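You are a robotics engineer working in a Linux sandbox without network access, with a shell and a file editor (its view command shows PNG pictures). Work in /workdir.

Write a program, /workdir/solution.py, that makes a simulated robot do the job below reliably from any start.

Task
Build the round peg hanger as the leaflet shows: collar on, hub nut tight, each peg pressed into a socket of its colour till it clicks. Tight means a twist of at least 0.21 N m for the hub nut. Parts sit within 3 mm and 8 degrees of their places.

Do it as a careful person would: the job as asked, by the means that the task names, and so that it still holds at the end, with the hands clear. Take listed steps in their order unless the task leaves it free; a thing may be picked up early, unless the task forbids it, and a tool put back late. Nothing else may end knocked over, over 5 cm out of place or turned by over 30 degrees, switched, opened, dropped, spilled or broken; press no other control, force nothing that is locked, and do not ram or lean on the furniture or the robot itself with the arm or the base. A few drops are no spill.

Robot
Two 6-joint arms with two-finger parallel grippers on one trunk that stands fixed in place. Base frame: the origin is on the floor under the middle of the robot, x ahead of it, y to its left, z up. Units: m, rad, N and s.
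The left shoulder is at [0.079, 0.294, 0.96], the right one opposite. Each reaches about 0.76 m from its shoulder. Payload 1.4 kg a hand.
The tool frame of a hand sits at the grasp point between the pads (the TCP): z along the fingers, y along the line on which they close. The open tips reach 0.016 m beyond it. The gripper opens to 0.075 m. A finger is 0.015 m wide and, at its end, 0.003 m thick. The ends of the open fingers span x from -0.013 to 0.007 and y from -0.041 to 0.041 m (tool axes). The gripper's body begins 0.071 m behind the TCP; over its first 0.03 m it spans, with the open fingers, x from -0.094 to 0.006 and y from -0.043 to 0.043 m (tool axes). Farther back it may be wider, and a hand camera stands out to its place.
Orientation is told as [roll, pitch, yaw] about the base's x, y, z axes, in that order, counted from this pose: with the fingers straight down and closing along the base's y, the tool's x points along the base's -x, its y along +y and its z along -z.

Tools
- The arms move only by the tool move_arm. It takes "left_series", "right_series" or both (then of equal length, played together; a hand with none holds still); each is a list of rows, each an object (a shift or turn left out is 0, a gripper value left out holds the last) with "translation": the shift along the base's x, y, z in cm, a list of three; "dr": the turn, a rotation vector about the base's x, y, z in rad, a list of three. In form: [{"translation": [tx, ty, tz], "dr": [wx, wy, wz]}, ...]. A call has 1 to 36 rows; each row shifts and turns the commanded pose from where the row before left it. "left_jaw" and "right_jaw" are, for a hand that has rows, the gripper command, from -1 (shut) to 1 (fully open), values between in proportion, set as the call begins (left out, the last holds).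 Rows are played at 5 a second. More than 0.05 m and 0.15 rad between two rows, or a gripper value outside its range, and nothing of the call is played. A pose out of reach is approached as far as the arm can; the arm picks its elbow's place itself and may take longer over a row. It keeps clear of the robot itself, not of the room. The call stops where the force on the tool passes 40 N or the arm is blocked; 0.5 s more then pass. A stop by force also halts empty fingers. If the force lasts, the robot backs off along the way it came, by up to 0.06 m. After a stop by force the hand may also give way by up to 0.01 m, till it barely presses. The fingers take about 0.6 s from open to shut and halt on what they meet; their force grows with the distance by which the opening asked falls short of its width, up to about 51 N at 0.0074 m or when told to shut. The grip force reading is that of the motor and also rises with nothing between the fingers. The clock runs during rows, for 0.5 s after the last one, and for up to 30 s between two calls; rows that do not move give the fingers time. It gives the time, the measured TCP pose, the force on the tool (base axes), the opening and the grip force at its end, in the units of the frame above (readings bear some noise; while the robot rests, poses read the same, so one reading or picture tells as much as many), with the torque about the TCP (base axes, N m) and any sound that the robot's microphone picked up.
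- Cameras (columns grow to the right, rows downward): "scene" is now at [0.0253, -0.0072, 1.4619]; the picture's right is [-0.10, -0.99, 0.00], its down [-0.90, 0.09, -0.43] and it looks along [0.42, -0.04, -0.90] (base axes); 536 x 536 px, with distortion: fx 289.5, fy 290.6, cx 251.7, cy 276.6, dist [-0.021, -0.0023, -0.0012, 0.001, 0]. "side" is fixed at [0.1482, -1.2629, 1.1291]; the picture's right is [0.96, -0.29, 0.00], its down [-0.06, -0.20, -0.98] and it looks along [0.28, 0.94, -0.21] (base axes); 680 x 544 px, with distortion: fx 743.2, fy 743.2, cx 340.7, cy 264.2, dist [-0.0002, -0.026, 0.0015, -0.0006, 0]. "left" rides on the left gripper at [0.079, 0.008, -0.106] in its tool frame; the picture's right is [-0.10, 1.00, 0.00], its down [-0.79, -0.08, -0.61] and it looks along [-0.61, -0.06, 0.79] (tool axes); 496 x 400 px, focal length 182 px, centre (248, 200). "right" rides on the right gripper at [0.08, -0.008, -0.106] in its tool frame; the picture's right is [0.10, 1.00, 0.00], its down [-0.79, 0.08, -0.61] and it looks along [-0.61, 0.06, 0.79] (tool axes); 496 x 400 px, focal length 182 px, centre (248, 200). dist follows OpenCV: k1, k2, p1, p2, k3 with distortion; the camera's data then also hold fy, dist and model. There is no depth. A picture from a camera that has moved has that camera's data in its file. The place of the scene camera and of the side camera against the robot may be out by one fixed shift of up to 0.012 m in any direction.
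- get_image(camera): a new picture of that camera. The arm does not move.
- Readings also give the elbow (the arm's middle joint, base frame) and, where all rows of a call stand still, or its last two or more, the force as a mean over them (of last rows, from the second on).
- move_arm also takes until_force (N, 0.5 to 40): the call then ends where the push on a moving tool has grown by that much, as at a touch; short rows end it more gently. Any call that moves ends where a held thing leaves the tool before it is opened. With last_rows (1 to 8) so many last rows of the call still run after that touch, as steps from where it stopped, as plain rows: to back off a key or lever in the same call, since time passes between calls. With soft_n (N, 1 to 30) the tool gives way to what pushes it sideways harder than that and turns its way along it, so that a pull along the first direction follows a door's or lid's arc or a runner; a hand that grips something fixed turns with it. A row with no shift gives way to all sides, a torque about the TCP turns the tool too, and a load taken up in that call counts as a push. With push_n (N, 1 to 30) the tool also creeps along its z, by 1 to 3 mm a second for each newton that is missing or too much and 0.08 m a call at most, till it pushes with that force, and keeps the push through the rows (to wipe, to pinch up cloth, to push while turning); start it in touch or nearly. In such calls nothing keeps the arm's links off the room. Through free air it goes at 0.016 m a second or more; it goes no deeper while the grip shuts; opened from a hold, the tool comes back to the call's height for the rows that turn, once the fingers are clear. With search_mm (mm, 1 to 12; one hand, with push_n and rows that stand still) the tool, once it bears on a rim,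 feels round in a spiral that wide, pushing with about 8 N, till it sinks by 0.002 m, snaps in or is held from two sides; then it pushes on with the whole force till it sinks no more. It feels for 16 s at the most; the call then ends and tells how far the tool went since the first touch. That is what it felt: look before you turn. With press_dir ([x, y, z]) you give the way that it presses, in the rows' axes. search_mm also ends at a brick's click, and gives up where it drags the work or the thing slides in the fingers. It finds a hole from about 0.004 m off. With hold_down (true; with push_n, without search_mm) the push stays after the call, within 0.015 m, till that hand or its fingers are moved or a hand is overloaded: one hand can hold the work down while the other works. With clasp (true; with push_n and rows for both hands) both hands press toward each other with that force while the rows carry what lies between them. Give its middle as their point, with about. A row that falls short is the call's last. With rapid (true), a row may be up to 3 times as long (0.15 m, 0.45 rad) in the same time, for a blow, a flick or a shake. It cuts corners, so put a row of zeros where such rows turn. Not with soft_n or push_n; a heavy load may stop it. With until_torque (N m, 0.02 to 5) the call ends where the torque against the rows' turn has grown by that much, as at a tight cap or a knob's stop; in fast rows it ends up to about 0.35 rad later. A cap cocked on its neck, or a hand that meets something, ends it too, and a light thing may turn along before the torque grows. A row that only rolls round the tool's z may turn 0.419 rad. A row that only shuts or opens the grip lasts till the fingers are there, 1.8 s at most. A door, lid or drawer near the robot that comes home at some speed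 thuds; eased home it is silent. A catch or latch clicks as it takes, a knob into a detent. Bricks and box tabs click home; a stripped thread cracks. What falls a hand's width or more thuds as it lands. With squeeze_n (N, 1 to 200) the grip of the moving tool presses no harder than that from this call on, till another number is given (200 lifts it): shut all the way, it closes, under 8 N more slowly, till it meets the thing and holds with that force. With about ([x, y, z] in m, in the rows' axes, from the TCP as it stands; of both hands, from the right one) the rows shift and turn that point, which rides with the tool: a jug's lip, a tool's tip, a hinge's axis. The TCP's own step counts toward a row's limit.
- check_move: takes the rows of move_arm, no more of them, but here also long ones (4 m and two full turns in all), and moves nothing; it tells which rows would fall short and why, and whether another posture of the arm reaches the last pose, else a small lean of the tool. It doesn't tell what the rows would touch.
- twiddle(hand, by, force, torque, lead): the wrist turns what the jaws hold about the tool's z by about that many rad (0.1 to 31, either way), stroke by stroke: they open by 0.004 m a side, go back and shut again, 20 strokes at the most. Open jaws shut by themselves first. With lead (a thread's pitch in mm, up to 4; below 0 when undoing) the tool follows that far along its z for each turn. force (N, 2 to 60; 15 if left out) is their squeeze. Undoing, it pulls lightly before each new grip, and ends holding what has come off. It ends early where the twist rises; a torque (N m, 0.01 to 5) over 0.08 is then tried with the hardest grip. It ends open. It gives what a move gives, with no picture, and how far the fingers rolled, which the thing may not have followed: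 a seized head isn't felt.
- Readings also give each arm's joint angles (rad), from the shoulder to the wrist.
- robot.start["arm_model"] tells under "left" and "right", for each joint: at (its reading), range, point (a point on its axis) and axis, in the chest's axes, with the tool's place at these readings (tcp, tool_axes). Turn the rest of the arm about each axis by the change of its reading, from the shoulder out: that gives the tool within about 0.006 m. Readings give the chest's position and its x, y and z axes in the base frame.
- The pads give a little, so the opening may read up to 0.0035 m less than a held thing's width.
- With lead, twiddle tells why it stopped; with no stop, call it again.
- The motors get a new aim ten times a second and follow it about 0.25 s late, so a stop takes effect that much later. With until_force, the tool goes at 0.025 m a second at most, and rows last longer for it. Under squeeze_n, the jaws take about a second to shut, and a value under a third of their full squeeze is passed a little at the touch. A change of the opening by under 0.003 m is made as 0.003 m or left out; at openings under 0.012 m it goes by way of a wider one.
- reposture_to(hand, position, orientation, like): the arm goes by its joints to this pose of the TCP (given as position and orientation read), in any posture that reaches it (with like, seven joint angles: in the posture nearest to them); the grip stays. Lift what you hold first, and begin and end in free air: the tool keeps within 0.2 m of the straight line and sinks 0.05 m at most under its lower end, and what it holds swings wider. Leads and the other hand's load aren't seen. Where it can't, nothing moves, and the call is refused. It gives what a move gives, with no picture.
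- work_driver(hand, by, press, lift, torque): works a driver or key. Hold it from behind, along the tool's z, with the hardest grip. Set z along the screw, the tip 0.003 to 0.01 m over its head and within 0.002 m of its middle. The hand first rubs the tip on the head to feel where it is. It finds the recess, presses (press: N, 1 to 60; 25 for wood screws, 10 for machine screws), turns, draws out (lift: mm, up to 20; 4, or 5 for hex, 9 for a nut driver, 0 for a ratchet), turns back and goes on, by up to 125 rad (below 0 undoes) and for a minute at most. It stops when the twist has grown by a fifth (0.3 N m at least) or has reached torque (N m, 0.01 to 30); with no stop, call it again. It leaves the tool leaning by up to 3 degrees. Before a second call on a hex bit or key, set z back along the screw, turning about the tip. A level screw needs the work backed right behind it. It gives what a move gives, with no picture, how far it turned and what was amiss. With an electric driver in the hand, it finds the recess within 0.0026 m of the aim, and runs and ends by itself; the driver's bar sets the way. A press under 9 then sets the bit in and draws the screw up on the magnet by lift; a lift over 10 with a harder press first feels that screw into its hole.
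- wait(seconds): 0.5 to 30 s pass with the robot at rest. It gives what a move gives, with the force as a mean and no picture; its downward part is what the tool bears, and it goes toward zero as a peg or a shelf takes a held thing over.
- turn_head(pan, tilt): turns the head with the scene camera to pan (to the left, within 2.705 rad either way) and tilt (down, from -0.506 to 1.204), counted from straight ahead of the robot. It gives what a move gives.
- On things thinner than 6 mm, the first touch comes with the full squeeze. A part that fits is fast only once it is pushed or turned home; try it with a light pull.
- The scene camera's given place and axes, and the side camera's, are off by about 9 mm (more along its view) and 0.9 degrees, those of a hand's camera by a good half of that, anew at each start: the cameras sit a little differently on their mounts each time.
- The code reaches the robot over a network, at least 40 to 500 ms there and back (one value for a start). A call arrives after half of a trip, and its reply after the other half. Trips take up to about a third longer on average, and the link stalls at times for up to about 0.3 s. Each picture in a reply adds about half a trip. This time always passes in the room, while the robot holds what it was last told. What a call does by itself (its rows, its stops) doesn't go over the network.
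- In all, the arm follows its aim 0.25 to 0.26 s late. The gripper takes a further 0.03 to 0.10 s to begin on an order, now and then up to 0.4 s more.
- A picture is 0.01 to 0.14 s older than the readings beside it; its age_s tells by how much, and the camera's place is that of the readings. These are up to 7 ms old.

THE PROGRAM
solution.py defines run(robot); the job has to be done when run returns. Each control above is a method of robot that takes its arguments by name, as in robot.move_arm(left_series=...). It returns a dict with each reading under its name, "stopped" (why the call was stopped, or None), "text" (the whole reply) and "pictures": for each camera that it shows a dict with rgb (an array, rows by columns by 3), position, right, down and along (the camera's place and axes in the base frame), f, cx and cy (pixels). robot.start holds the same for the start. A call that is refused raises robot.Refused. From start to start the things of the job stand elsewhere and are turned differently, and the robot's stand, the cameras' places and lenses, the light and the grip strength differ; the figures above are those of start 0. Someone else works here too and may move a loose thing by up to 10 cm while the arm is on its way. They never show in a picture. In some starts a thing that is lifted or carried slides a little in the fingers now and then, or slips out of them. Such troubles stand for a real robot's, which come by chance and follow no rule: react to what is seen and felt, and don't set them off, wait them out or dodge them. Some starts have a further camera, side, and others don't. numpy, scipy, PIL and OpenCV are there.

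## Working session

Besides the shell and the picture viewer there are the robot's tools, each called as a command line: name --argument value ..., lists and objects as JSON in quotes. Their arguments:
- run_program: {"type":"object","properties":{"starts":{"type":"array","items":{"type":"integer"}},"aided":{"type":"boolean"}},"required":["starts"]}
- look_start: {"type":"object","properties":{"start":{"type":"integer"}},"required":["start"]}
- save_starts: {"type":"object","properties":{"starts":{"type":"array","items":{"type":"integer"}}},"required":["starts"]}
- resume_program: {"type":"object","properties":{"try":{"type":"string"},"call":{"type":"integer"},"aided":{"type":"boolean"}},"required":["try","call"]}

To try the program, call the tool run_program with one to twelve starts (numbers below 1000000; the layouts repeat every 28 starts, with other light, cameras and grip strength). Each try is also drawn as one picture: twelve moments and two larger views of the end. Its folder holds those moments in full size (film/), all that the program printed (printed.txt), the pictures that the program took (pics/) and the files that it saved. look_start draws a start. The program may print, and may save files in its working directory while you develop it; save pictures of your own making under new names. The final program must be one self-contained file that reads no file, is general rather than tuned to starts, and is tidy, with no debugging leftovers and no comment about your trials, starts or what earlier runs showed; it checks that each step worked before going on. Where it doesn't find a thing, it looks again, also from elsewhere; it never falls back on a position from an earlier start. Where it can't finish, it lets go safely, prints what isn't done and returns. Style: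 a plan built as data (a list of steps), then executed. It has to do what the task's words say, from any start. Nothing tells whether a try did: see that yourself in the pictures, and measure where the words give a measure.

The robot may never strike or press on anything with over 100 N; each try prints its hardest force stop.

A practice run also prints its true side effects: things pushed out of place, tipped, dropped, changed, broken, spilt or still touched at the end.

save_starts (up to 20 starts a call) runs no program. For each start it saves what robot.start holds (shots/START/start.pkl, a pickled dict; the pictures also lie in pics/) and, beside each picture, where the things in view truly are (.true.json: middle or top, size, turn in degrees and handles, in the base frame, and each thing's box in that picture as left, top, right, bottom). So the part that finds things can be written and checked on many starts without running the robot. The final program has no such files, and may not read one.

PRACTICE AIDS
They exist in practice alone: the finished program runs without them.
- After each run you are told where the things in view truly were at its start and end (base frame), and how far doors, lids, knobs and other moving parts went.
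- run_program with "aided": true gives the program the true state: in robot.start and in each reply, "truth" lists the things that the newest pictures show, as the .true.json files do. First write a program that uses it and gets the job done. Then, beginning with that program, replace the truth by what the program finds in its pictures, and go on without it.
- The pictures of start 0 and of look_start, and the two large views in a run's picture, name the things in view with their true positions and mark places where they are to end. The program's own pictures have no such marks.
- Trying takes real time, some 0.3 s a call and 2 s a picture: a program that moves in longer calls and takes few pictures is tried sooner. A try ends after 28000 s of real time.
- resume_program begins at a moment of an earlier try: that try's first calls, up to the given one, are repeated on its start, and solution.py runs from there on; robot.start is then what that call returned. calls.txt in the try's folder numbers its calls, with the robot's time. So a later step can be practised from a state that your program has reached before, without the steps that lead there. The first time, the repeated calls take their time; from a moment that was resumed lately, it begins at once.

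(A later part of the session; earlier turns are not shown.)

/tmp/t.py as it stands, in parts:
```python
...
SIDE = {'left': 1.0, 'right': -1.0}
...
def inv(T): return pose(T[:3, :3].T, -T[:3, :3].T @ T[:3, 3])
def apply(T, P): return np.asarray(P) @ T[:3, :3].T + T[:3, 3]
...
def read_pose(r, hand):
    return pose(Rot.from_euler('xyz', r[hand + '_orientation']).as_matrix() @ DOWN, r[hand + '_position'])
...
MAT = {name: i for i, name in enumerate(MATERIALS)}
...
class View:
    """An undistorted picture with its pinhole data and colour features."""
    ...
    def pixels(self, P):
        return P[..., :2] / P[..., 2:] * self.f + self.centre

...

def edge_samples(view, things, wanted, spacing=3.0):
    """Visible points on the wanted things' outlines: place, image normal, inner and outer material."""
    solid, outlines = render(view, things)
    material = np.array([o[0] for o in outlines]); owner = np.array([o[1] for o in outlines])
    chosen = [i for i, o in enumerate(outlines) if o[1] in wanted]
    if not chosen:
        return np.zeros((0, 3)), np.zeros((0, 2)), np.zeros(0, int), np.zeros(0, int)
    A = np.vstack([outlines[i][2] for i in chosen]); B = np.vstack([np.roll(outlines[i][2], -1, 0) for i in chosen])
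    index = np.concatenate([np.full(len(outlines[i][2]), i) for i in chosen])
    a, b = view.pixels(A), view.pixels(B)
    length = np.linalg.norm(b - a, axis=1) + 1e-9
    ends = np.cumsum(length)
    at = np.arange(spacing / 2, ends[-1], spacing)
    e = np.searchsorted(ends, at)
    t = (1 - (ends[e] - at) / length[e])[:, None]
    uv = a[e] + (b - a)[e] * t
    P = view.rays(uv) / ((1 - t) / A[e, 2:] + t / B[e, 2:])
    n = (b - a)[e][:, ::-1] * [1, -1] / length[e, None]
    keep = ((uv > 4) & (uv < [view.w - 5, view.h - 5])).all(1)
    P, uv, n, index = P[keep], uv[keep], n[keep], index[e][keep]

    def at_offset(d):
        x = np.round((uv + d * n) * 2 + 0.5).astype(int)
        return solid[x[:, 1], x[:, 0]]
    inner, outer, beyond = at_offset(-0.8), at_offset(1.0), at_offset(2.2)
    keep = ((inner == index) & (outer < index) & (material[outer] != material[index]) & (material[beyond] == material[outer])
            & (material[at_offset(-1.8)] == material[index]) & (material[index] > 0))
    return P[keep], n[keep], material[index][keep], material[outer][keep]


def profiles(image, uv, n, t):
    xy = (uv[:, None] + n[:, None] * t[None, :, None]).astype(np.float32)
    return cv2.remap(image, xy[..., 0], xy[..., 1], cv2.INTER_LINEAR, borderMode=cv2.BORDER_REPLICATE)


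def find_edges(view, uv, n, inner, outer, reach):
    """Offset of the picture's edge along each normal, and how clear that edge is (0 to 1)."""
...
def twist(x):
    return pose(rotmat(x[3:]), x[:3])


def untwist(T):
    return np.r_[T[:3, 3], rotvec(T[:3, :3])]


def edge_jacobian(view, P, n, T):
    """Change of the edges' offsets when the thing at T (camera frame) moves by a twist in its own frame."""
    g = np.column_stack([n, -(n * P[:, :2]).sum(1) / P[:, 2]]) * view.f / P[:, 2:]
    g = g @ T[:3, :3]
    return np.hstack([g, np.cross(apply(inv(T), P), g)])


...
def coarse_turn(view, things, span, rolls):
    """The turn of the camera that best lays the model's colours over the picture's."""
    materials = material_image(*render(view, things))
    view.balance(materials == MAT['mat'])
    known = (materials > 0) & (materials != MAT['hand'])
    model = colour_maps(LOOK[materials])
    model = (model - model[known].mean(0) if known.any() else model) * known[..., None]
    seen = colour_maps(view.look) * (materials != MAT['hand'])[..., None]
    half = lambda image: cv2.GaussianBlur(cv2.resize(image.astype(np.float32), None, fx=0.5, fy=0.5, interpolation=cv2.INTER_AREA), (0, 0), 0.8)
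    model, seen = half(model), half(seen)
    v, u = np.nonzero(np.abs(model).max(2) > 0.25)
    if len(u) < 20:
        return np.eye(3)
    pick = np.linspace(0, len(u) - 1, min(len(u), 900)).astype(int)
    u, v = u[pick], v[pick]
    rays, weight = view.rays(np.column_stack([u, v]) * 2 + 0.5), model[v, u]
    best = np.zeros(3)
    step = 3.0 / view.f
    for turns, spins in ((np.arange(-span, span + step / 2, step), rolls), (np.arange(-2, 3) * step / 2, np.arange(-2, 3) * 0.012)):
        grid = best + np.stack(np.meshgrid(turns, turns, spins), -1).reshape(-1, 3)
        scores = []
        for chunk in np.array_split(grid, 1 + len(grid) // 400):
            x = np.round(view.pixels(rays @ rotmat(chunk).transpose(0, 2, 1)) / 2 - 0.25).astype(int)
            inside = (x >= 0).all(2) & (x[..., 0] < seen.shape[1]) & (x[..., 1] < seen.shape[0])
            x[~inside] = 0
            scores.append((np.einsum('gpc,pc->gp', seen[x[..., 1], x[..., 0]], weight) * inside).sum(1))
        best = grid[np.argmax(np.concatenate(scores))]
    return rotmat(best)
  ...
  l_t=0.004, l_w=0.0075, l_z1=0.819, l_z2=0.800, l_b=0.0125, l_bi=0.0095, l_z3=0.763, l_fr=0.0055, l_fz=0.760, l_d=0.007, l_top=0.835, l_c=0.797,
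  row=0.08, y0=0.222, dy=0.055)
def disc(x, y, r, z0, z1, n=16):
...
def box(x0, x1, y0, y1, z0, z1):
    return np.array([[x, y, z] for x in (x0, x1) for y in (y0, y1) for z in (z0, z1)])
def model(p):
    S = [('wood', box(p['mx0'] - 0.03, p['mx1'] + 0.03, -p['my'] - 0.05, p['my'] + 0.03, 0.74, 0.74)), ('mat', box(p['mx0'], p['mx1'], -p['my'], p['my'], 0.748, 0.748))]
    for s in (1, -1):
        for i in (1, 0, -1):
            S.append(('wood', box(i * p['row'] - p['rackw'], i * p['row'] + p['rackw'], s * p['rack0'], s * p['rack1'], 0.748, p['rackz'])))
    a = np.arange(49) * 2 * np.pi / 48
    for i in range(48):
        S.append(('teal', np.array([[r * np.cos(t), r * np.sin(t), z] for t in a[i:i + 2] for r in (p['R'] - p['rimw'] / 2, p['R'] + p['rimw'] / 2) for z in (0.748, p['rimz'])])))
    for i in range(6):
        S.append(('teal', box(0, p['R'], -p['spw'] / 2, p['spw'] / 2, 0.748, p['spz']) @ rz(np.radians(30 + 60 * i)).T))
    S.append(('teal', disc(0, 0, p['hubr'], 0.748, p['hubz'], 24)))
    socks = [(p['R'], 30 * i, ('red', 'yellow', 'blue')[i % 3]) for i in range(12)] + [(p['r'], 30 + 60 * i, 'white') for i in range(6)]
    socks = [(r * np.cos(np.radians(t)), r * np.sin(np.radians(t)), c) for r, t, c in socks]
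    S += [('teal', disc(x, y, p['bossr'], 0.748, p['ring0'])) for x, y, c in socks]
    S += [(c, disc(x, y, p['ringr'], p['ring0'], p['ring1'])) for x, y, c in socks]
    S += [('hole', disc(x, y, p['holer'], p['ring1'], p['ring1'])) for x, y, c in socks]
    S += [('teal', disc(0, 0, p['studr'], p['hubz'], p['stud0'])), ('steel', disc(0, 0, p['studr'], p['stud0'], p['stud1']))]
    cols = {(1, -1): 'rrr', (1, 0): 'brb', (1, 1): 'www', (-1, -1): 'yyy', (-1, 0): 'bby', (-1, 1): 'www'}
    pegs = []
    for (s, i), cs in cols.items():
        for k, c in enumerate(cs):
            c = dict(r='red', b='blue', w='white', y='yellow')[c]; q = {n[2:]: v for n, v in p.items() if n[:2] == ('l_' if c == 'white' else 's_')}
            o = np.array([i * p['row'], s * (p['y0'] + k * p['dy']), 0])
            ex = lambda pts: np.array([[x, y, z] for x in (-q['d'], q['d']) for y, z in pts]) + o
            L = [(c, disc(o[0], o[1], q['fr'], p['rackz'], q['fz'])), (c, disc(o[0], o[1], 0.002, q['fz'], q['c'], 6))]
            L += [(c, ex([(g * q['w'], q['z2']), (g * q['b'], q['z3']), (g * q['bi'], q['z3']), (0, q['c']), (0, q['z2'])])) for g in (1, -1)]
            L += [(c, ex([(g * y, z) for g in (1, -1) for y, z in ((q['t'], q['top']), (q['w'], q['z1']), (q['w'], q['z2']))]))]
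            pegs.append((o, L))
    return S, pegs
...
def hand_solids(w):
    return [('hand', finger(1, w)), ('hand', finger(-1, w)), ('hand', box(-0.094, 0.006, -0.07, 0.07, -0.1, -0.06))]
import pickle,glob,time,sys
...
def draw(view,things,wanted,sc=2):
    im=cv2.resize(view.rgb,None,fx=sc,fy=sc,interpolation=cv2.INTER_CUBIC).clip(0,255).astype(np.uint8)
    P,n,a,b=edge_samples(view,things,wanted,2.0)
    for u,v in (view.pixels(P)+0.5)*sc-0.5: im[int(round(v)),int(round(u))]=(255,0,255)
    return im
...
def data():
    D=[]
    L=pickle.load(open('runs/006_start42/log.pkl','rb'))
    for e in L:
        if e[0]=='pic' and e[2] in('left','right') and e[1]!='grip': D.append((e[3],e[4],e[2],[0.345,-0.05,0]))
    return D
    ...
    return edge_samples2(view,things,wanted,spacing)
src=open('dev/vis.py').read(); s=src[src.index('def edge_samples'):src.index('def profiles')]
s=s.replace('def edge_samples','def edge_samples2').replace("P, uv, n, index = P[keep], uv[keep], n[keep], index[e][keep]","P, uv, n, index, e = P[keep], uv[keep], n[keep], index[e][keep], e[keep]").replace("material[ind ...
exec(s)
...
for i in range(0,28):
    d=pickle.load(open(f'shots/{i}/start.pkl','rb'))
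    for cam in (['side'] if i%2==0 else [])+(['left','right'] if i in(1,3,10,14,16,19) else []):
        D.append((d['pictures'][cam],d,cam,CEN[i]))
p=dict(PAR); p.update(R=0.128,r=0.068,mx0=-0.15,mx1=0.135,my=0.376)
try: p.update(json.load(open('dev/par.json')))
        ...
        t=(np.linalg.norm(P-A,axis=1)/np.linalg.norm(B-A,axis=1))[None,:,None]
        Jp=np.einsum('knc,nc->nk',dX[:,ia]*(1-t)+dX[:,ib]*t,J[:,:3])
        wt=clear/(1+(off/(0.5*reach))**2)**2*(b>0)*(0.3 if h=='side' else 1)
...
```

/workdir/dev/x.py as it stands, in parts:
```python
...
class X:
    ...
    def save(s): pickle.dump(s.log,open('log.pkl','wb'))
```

View /workdir/v/a.png

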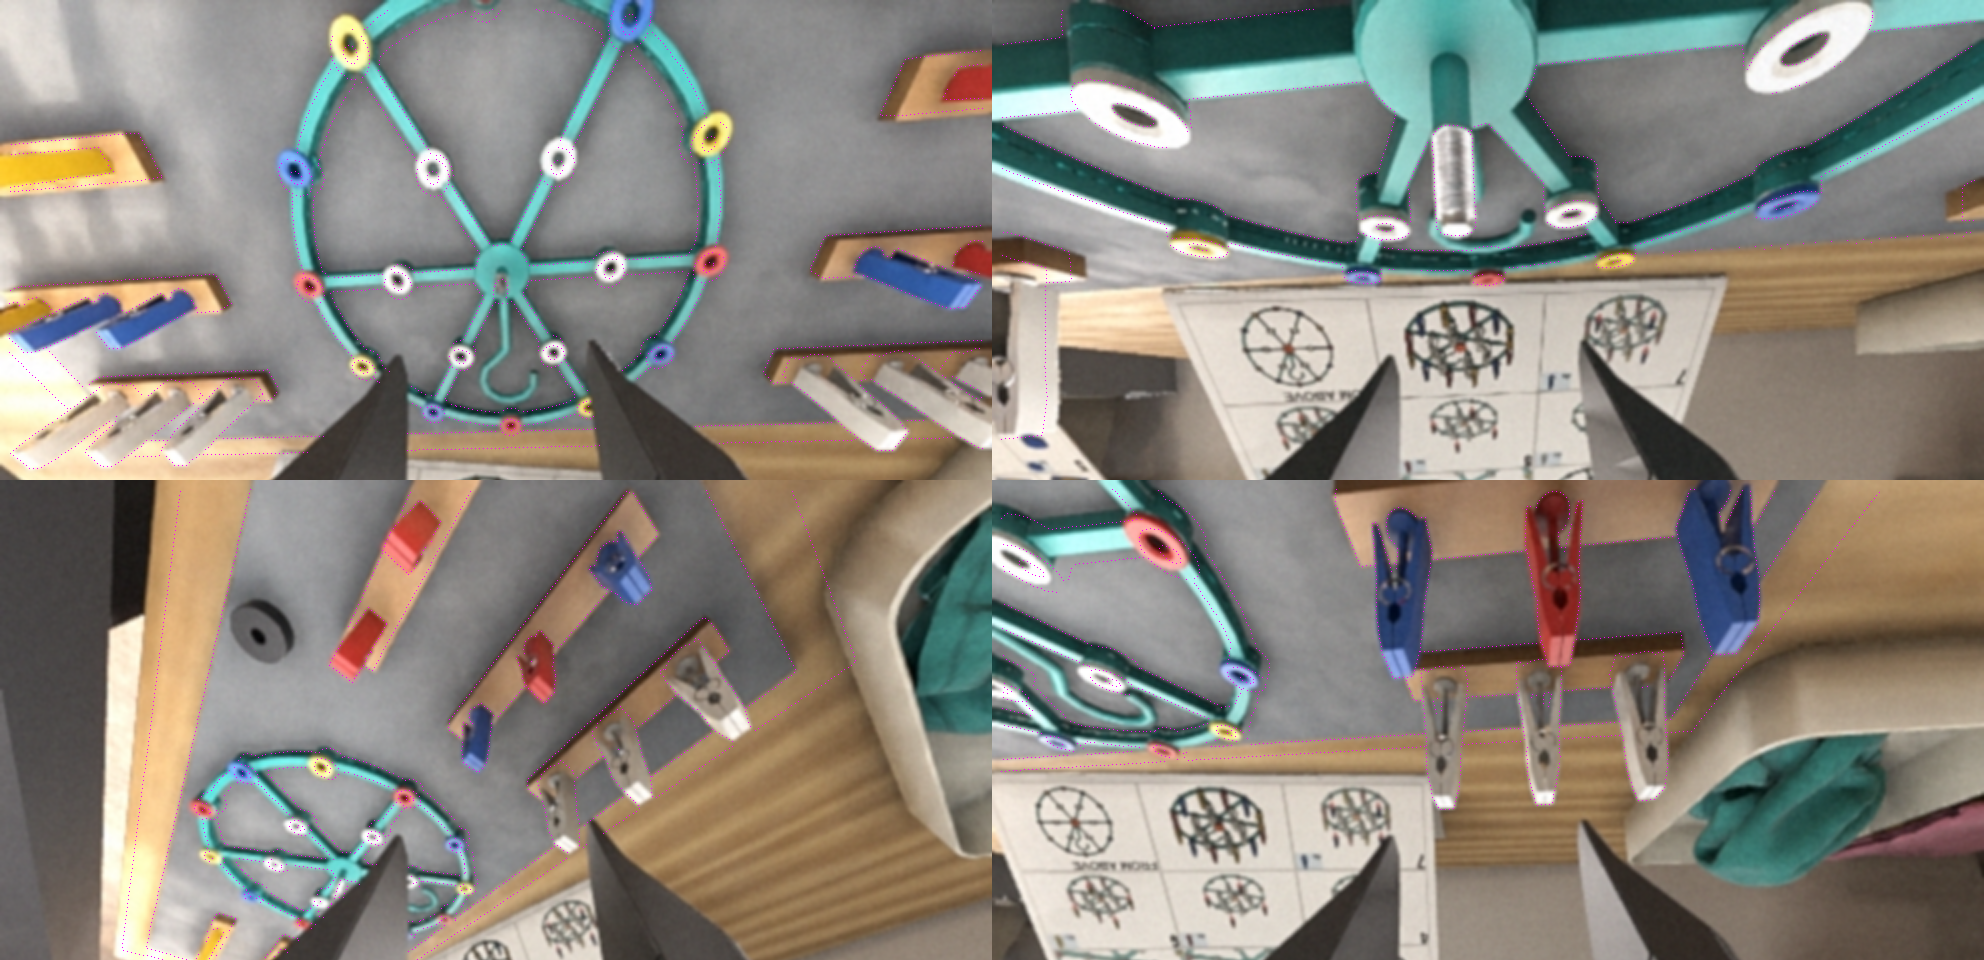

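```bash
cd /workdir; python3 - <<'E'
s=open('dev/model0.py').read()
s=s.replace("row=0.08,","row=0.08, wx=-0.005, wy=0.0, rackx=0.0,")
s=s.replace("    a = np.arange(49)","    k0 = len(S)\n    a = np.arange(49)")
s=s.replace("    cols = {","    S[k0:] = [(m, P + [p['wx'], p['wy'], 0]) for m, P in S[k0:]]\n    cols = {")
s=s.replace("box(i * p['row'] - p['rackw'], i * p['row'] + p['rackw']","box(i * p['row'] - p['rackw'] + p['rackx'], i * p['row'] + p['rackw'] + p['rackx']")
s=s.replace("box(-0.094, 0.006, -0.07, 0.07, -0.1, -0.06)","box(-0.094, 0.006, -0.07, 0.07, -0.1, -0.06)").replace("[('wood', box(p['mx0'] - 0.03","[('wood', box(p['mx0'] - 0.03")
open('dev/model0.py','w').write(s)
s=open('dev/fitmodel.py').read()
s=s.replace("R=0.128,r=0.068,mx0=-0.15,mx1=0.135,my=0.376","R=0.13,r=0.068,mx0=-0.155,mx1=0.145,my=0.378,ring0=0.761,ring1=0.763,ringr=0.009,bossr=0.0085,rackz=0.76,s_fz=0.762,l_fz=0.762,hubr=0.018")
open('dev/fitmodel.py','w').write(s)
s=open('dev/vis.py').read()
s=s.replace("& (material[index] > 0))","& (material[index] > 0)\n            & ((material[outer] > 0) | (material[index] != MAT['wood'])))")
open('dev/vis.py','w').write(s)
E
rm dev/par.json; (cat dev/kin.py dev/vis.py dev/model0.py; sed '/^if __name__/,$d' dev/t1.py; cat dev/fitmodel.py) > /tmp/t.py; python3 /tmp/t.py "(6,6,4,4,3,3,2,2,2,2,2,2)" 2>&1 | sed 's/np.float64//g' | tail -3
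```

```text
2 0.78 0.00017942506710267857
[0.79 0.87 0.78 0.71 0.81 0.78 0.83 0.78 0.82 0.82 0.82 0.78 0.79 0.75 0.81 0.79 0.68 0.76 0.8  0.81 0.78 0.79 0.78 0.75 0.77 0.39 0.81 0.77 0.8  0.82 0.78 0.84 0.81 0.74 0.48 0.73 0.65 0.76]
{'R': (128.0), 'r': (68.0), 'rimw': (7.5), 'rimz': (758.3), 'spw': (6.2), 'spz': (758.1), 'hubr': (17.7), 'hubz': (759.4), 'bossr': (8.9), 'ringr': (9.3), 'ring0': (763.3), 'ring1': (763.4), 'holer': (3.2), 'rackw': (11.8), 'rack0': (200.3), 'rack1': (353.7), 'rackz': (760.1), 'mx0': (-154.2), 'mx1': (143.3), 'my': (378.9), 'studr': (4.0), 'stud0': (773.7), 'stud1': (791.5), 's_t': (3.7), 's_w': (6.6), 's_z1': (803.3), 's_z2': (792.0), 's_b': (9.6), 's_bi': (8.1), 's_z3': (765.1), 's_fr': (6.4), 's_fz': (762.2), 's_d': (5.8), 's_top': (819.8), 's_c': (798.7), 'l_t': (4.5), 'l_w': (8.3), 'l_z1': (817.7), 'l_z2': (804.3), 'l_b': (10.0), 'l_bi': (12.3), 'l_z3': (766.3), 'l_fr': (5.9), 'l_fz': (763.3), 'l_d': (7.3), 'l_top': (835.1), 'l_c': (806.3), 'row': 80.0, 'wx': (-4.9), 'wy': (0.0), 'rackx': (0.0), 'y0': 222.0, 'dy': 55.0}
```

View /workdir/v/a.png

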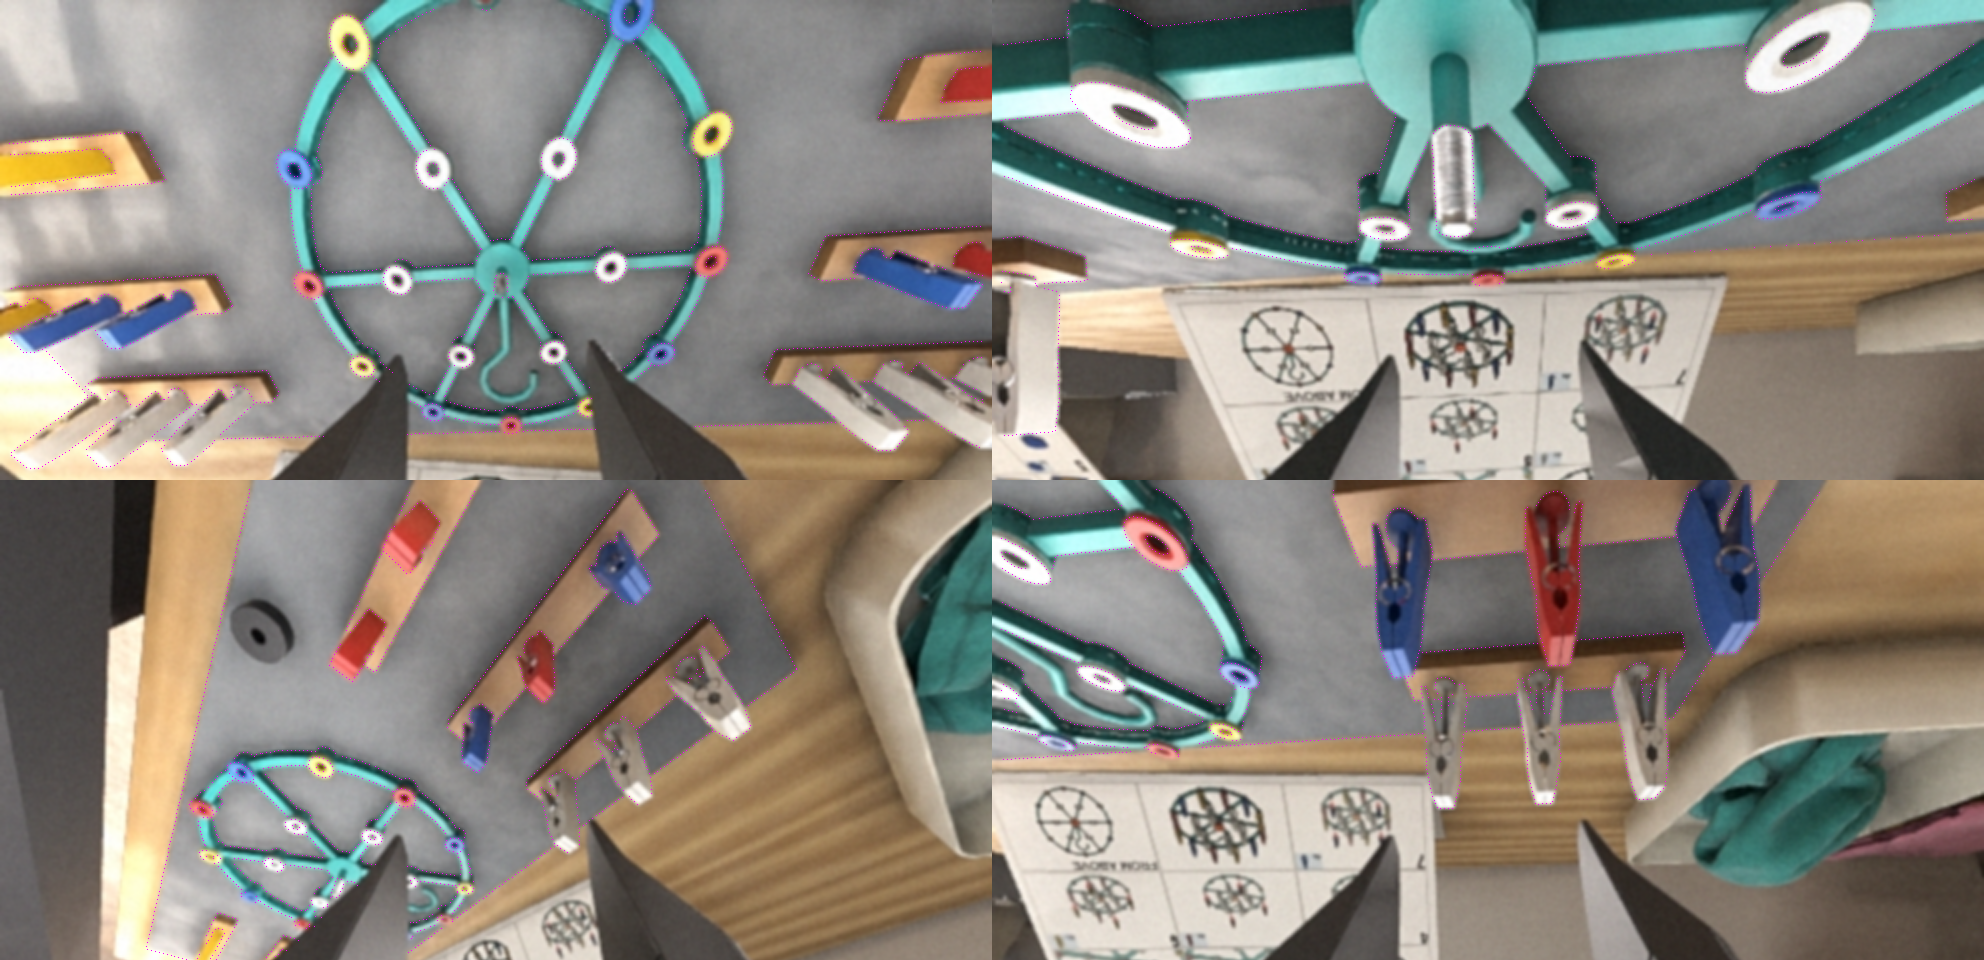

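```bash
cd /workdir
cat > dev/fithand.py <<'E'
import json
FP=dict(tx1=0.003,tx2=-0.005,tt=0.003,tz=0.016, ox=0.006,oy=0.028,oz=-0.058, mx=0.005,my=0.019,mz=-0.030, bx=-0.05,bz=-0.058, cx=-0.012,cz=-0.005, iy=0.0)
def fing(p,s,w):
    F=np.array([[p['tx1'],0,p['tz']],[p['tx2'],0,p['tz']],[p['tx1'],p['tt'],p['tz']],[p['tx2'],p['tt'],p['tz']],[p['ox'],0,p['oz']],[p['ox'],p['oy'],p['oz']],[p['mx'],p['my'],p['mz']],[p['bx'],p['iy'],p['bz']],[p['cx'],0,p['cz']]])
    return (F+[0,w/2,0])*[1,s,1]
def hs(p,w): return [('hand',fing(p,1,w)),('hand',fing(p,-1,w))]
COVER=[('unknown',box(-0.094,0.008,-0.075,0.075,-0.1,-0.054))]
src=open('dev/vis.py').read(); s=src[src.index('def edge_samples'):src.index('def profiles')]
s=s.replace('def edge_samples','def edge_samples2').replace("P, uv, n, index = P[keep], uv[keep], n[keep], index[e][keep]","P, uv, n, index, e = P[keep], uv[keep], n[keep], index[e][keep], e[keep]").replace("material[index][keep], material[outer][keep]","material[index][keep], material[outer][keep], A[e][keep], B[e][keep]")
exec(s)
from scipy.spatial import cKDTree
G=[]  # groups sharing one camera mount
for i in range(28):
    d=pickle.load(open(f'shots/{i}/start.pkl','rb'))
    for h in SIDE:
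        v=View(d['pictures'][h]); G.append([h,inv(v.told)@read_pose(d,h),[(v,d[h+'_width'])]])
L=pickle.load(open('runs/006_start42/log.pkl','rb'))
e=[e for e in L if e[0]=='pic' and e[2]=='left']; v=View(e[0][3])
G.append(['left',inv(v.told)@read_pose(e[0][4],'left'),[(View(x[3]),x[4]['left_width']) for x in e[:4]+e[-2:]*3]])
for h in SIDE:
    A=np.array([untwist(inv(g[1])) for g in G if g[0]==h]); print(h,A.mean(0).round(5),A.std(0).round(5))
for g in G: g.append(g[1].copy())
p=dict(FP); names=[k for k in p if k not in('tz','oz','bz')]
sig=np.array([.003]*3+[.005]*3)
for reach in (10,8,8,6,4,4,3,2,2,2,2):
    N=len(names); Hs=np.eye(N)/0.002**2; bs=np.array([(FP[k]-p[k]) for k in names])/0.002**2; sup=[]
    for g in G:
        h,H0,views,H=g
        Hcc=np.zeros((6,6));Hcp=np.zeros((6,N));bc=np.zeros(6);Hpp=np.zeros((N,N));bp=np.zeros(N)
        for v,w in views:
            fl=lambda q:np.vstack([x[1] for x in hs(q,w)]); X0=fl(p); dX=np.array([(fl({**p,k:p[k]+1e-5})-X0)/1e-5 for k in names]); tree=cKDTree(X0)
            P,n,a,b,A,B=edge_samples2(v,[(hs(p,w),H),(COVER,H)],[0],2.0)
            off,clear=find_edges(v,v.pixels(P),n,a,b,reach); J=edge_jacobian(v,P,n,H); Ti=inv(H)
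            ia=tree.query(apply(Ti,A))[1]; ib=tree.query(apply(Ti,B))[1]
            t=(np.linalg.norm(P-A,axis=1)/np.linalg.norm(B-A,axis=1))[None,:,None]
            Jp=np.einsum('knc,nc->nk',dX[:,ia]*(1-t)+dX[:,ib]*t,J[:,:3]); wt=clear/(1+(off/(0.5*reach))**2)**2
            Hcc+=J.T@(J*wt[:,None]);Hcp+=J.T@(Jp*wt[:,None]);bc+=J.T@(wt*off);Hpp+=Jp.T@(Jp*wt[:,None]);bp+=Jp.T@(wt*off); sup.append(np.mean(np.abs(off)<0.7))
        # prior in camera frame
        c=inv(H)[:3,3]; M=np.eye(6); M[:3,3:]=-np.array([[0,-c[2],c[1]],[c[2],0,-c[0]],[-c[1],c[0],0]]); K=M.T@np.diag(1/sig**2)@M*4
        Hcc+=K; bc-=K@untwist(inv(H0)@H); Hi=np.linalg.inv(Hcc)
        Hs+=Hpp-Hcp.T@Hi@Hcp; bs+=bp-Hcp.T@Hi@bc; g[4:]=[Hi,bc,Hcp]
    dx=np.linalg.solve(Hs,bs)
    for k,d in zip(names,dx): p[k]+=d
    for g in G: g[3]=g[3]@twist(g[4]@(g[5]-g[6]@dx))
print(np.round(sup,2)); print({k:round(float(v)*1000,1) for k,v in p.items()})
for h in SIDE:
    A=np.array([np.r_[inv(g[3])[:3,3]-inv(g[1])[:3,3],untwist(inv(g[1])@g[3])[3:]] for g in G if g[0]==h])*1000; print(h,A.mean(0),A.std(0))
ims=[]
for g,k in ((G[0],0),(G[7],0),(G[20],0),(G[-1],-1)):
    v,w=g[2][k]; ims.append(draw(v,[(hs(p,w),g[3]),(COVER,g[3])],[0],3)[480:880,330:1230])
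Image.fromarray(np.vstack([np.hstack(ims[:2]),np.hstack(ims[2:])])).save('v/a.png')
E
(cat dev/kin.py dev/vis.py dev/model0.py; sed '/^if __name__/,$d' dev/t1.py; cat dev/fithand.py) > /tmp/t.py; python3 /tmp/t.py
```

```text
left [ 0.0794  0.0078 -0.1058 -0.4965 -0.5473  1.6014] [0.0003 0.0003 0.0002 0.0013 0.001  0.001 ]
right [ 0.0796 -0.0077 -0.1063 -0.5334 -0.4841  1.4154] [0.0007 0.0007 0.0005 0.0009 0.0011 0.0012]Traceback (most recent call last):
  File "/tmp/t.py", line 363, in <module>
    h,H0,views,H=g
    ^^^^^^^^^^^^
ValueError: too many values to unpack (expected 4)
```

View /workdir/v/a.png

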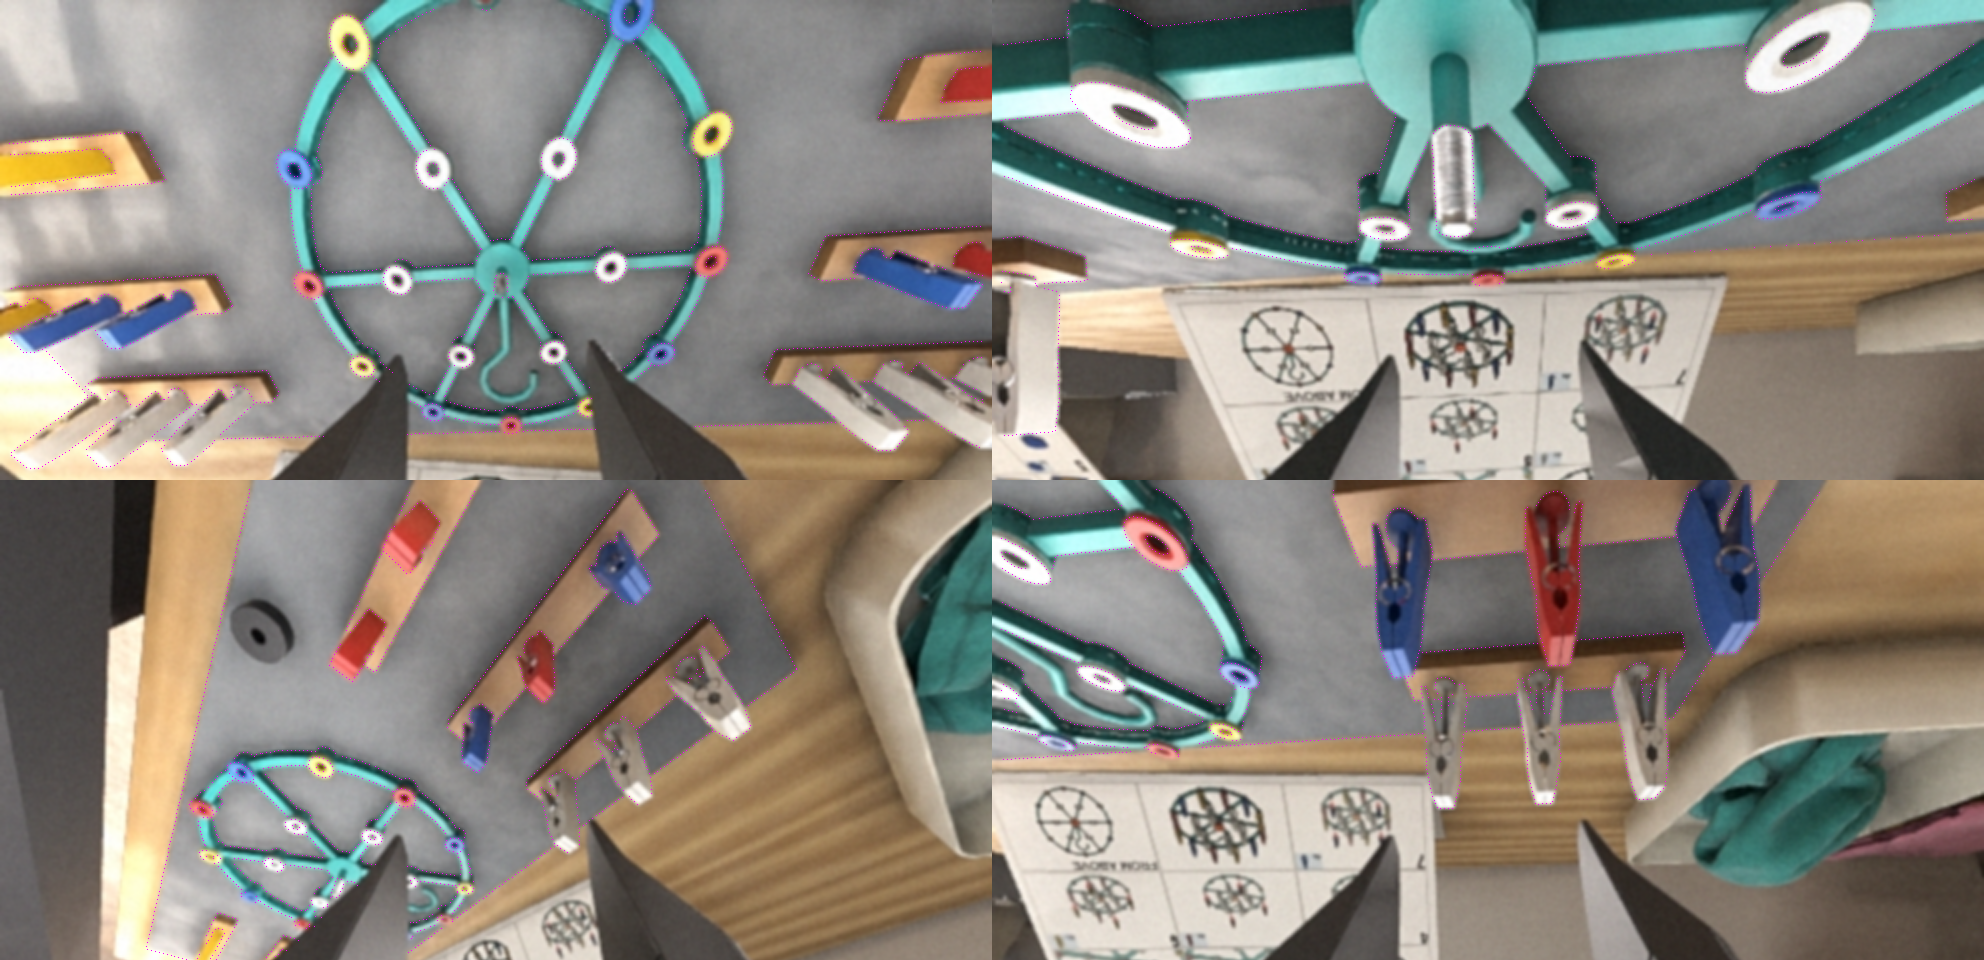

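```bash
cd /workdir; sed -i 's/h,H0,views,H=g$/h,H0,views,H=g[:4]/' dev/fithand.py; rm v/a.png; (cat dev/kin.py dev/vis.py dev/model0.py; sed '/^if __name__/,$d' dev/t1.py; cat dev/fithand.py) > /tmp/t.py; python3 /tmp/t.py
```

```text
left [ 0.0794  0.0078 -0.1058 -0.4965 -0.5473  1.6014] [0.0003 0.0003 0.0002 0.0013 0.001  0.001 ]
right [ 0.0796 -0.0077 -0.1063 -0.5334 -0.4841  1.4154] [0.0007 0.0007 0.0005 0.0009 0.0011 0.0012]
[0.4  0.43 0.76 0.35 0.62 0.56 0.71 0.68 0.44 0.61 0.47 0.36 0.65 0.74 0.72 0.59 0.37 0.65 0.59 0.64 0.66 0.61 0.71 0.71 0.42 0.68 0.65 0.72 0.4  0.68 0.3  0.53 0.7  0.63 0.61 0.51 0.69 0.27 0.7
 0.69 0.61 0.69 0.4  0.7  0.71 0.71 0.65 0.31 0.36 0.47 0.67 0.26 0.47 0.7  0.67 0.7  0.69 0.72 0.71 0.66 0.37 0.42 0.37 0.42 0.37 0.42]
{'tx1': 5.6, 'tx2': -5.7, 'tt': -0.2, 'tz': 16.0, 'ox': 9.2, 'oy': 24.1, 'oz': -58.0, 'mx': 3.8, 'my': 17.1, 'mz': -30.9, 'bx': -58.2, 'bz': -58.0, 'cx': -12.0, 'cz': -5.0, 'iy': -0.0}
left [-0.7383 -0.3085  0.4783 -0.5144  0.0219  0.1696] [2.3052 1.9952 2.767  2.3978 0.6794 1.407 ]
right [ 0.8502  0.3172 -0.4545  0.0891 -0.0253  0.2699] [3.6141 2.6862 3.9827 1.8493 0.5766 1.3133]
```

View /workdir/v/a.png

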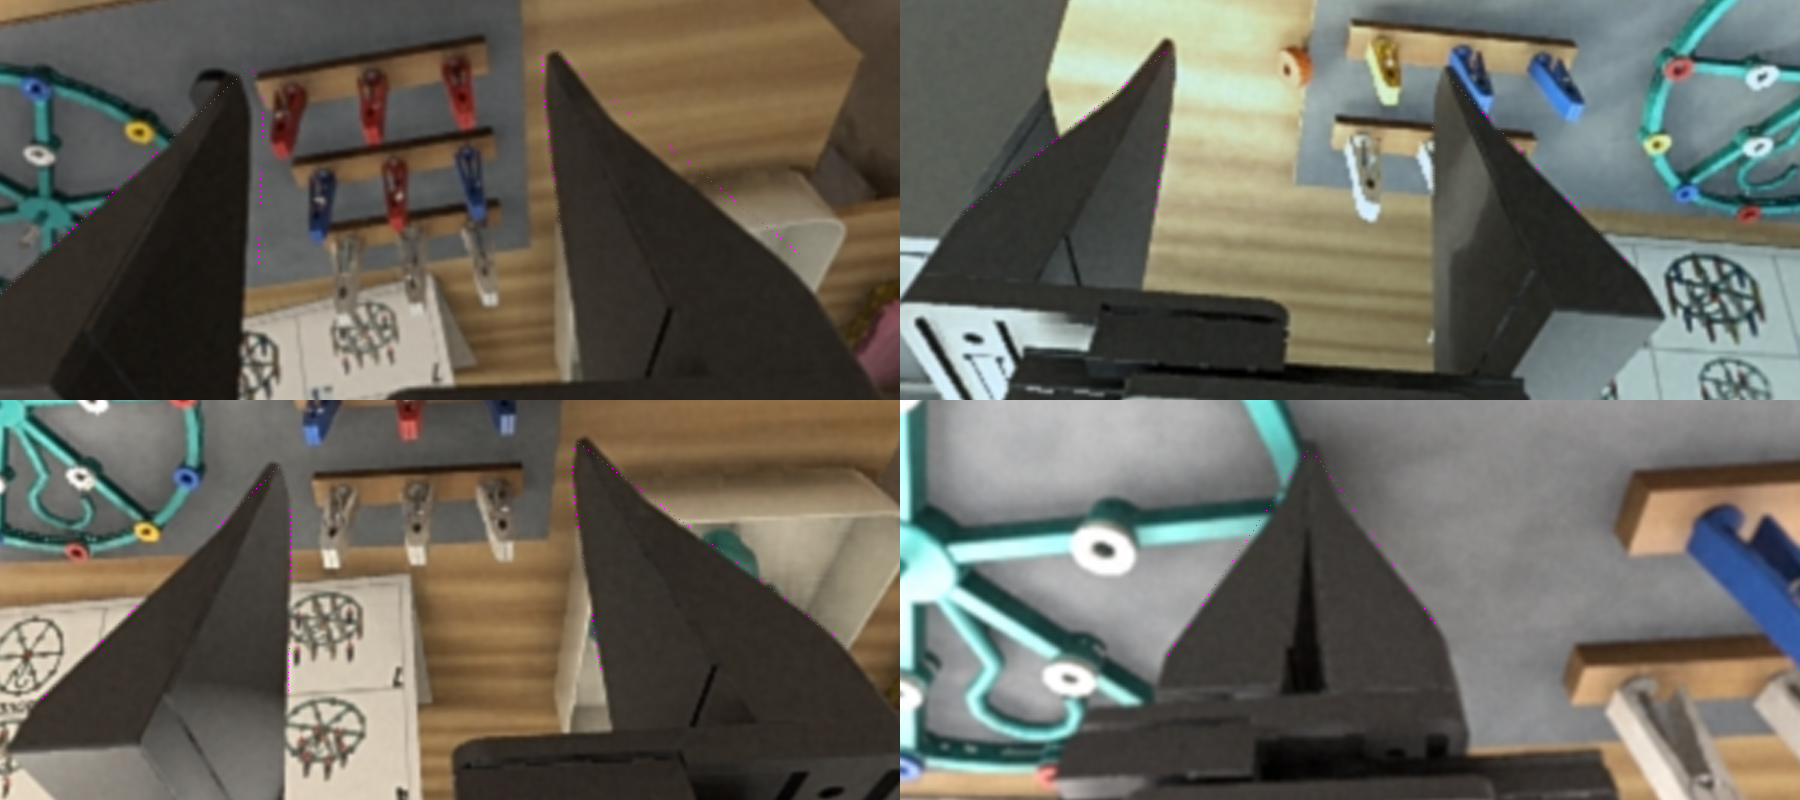

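```bash
cd /workdir; cat >> dev/vis.py <<'E'


def coarse_shift(view, things, wanted, T, shifts):
    """The shift (in the thing's frame) that lays its outline on the clearest edges."""
    P, n, inner, outer = edge_samples(view, things, wanted, 3.0)
    if len(P) < 8:
        return np.zeros(3)
    uv = view.pixels(P + (shifts @ T[:3, :3].T)[:, None]).astype(np.float32)
    n = n.astype(np.float32)
    side = [cv2.remap(view.look, uv[..., 0] + s * n[:, 0], uv[..., 1] + s * n[:, 1], cv2.INTER_LINEAR) for s in (-1.2, 1.2)]
    return shifts[np.argmax(np.tanh(np.linalg.norm(side[0] - side[1], axis=2) / 0.12).mean(1))]


def grid(*axes):
    return np.stack(np.meshgrid(*axes, indexing='ij'), -1).reshape(-1, len(axes))
E
sed -i 's/        grid = best + np.stack(np.meshgrid(turns, turns, spins), -1).reshape(-1, 3)/        tries = best + grid(turns, turns, spins)/; s/np.array_split(grid, 1 + len(grid)/np.array_split(tries, 1 + len(tries)/; s/best = grid\[np.argmax/best = tries[np.argmax/' dev/vis.py
python3 - <<'E'
s=open('dev/fithand.py').read()
a=s.index('FP=');b=s.index('COVER')
s=s[:a]+'''ZS=[0.016,0.012,0.002,-0.012,-0.026,-0.040,-0.054]
FP={}
for i,(o,bk) in enumerate(zip([1.5,2.5,4.5,9,15,20,23],[-2,-6,-11,-19,-29,-41,-55])):
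    FP[f'o{i}']=o/1000;FP[f'b{i}']=bk/1000
FP.update(f0=0.003,f1=0.005,splay=0.001,gap=0.0)
def hs(p,w):
    out=[]
    for s in (1,-1):
        sec=[np.array([[x,s*(w/2+y),z] for x,y in ((p.get(f'f{i}',0.006),p[f'o{i}']),(p.get(f'f{i}',0.006),p['gap']+p['splay']*(0.016-z)/0.05),(p[f'b{i}'],p['gap']+p['splay']*(0.016-z)/0.05))]) for i,z in enumerate(ZS)]
        out+=[('hand',np.vstack(sec[i:i+2])) for i in range(len(ZS)-1)]
    return out
'''+s[b:]
s=s.replace("-0.1,-0.054","-0.1,-0.050")
s=s.replace("for reach in (10,8,8,6,4,4,3,2,2,2,2):","for it,reach in enumerate((4,4,3,3,3,3,2,2,2,2)):\n    if it in (0,3):\n        for g in G:\n            v,w=g[2][0]; r=np.arange(-8,8.1,1.33)/1000; g[3]=g[1]@twist(np.r_[coarse_shift(v,[(hs(p,w),g[1]),(COVER,g[1])],[0],g[1],grid(r,r,r)),0,0,0])")
s=s.replace("sig=np.array([.003]*3+[.005]*3)","sig=np.array([.003]*3+[.006]*3)")
open('dev/fithand.py','w').write(s)
E
rm v/a.png; (cat dev/kin.py dev/vis.py dev/model0.py; sed '/^if __name__/,$d' dev/t1.py; cat dev/fithand.py; echo "print(np.array([inv(g[3])[:3,3]-inv(g[1])[:3,3] for g in G]).T.__mul__(1000).round(0).astype(int))") > /tmp/t.py; python3 /tmp/t.py
```

```text
left [ 0.0794  0.0078 -0.1058 -0.4965 -0.5473  1.6014] [0.0003 0.0003 0.0002 0.0013 0.001  0.001 ]
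right [ 0.0796 -0.0077 -0.1063 -0.5334 -0.4841  1.4154] [0.0007 0.0007 0.0005 0.0009 0.0011 0.0012]
[0.83 0.84 0.88 0.91 0.87 0.85 0.88 0.74 0.88 0.88 0.84 0.77 0.89 0.47 0.94 0.92 0.81 0.75 0.81 0.81 0.89 0.72 0.89 0.86 0.83 0.92 0.87 0.91 0.93 0.91 0.54 0.92 0.88 0.83 0.86 0.88 0.91 0.89 0.91
 0.87 0.79 0.9  0.95 0.94 0.91 0.89 0.78 0.88 0.43 0.84 0.88 0.61 0.57 0.89 0.88 0.93 0.85 0.87 0.87 0.89 0.87 0.87 0.87 0.87 0.87 0.87]
{'o0': 0.7, 'b0': 5.6, 'o1': 1.5, 'b1': -4.5, 'o2': 3.4, 'b2': -13.4, 'o3': 5.6, 'b3': -22.6, 'o4': 11.2, 'b4': -30.4, 'o5': 17.2, 'b5': -41.0, 'o6': 23.0, 'b6': -55.0, 'f0': 6.3, 'f1': 5.9, 'splay': -0.6, 'gap': -0.8}
left [-2.1588 -0.5975  0.3024 -1.0304  0.9561  0.341 ] [3.4694 2.844  3.4222 3.6389 1.7241 2.6106]
right [-0.5976  0.4765 -1.7738  0.0779  0.3816  0.4238] [3.8966 3.7638 4.1969 2.6775 1.3842 2.5161]
[[ -7   0  -7  -1  -1 -10   0   2   2  -4   3   5  -5  -7  -7  -2  -5  -2   1   1  -5   2  -2  -3  -1  -4   0   1   5   0  -2   2  -3   0  -8  -5  -5   6   0   4   0  -1   5  -2  -6  -7  -4  -2  -4
    4   0   6  -2  -2  -4   1  -3]
 [  5   5  -3   8   0  -5  -1   1  -6  -3  -1   0  -2   7  -1   4  -1  -6  -1   2  -3  -1  -4  -1   4  -2   2  -2  -2   3  -8   3   1   2   1  -3  -3   2   2   2   1   2   1   2  -1  -2  -1   6  -3
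   -2  -1  -9   4  -1   2   3   0]
 [  7  -6  -1   1  -1   2  -4  -7  -4  -2   1  -5   1  -7   1   2   4  -8   0   1   1  -6   0   0   0  -3  -3  -4  10   4  -3  -4  -3  -8   6   5   0  -5   0  -4  -2  -2   1   1   2   1  -4   8   1
    2   0  -4   4   4   0  -4  -7]]
```

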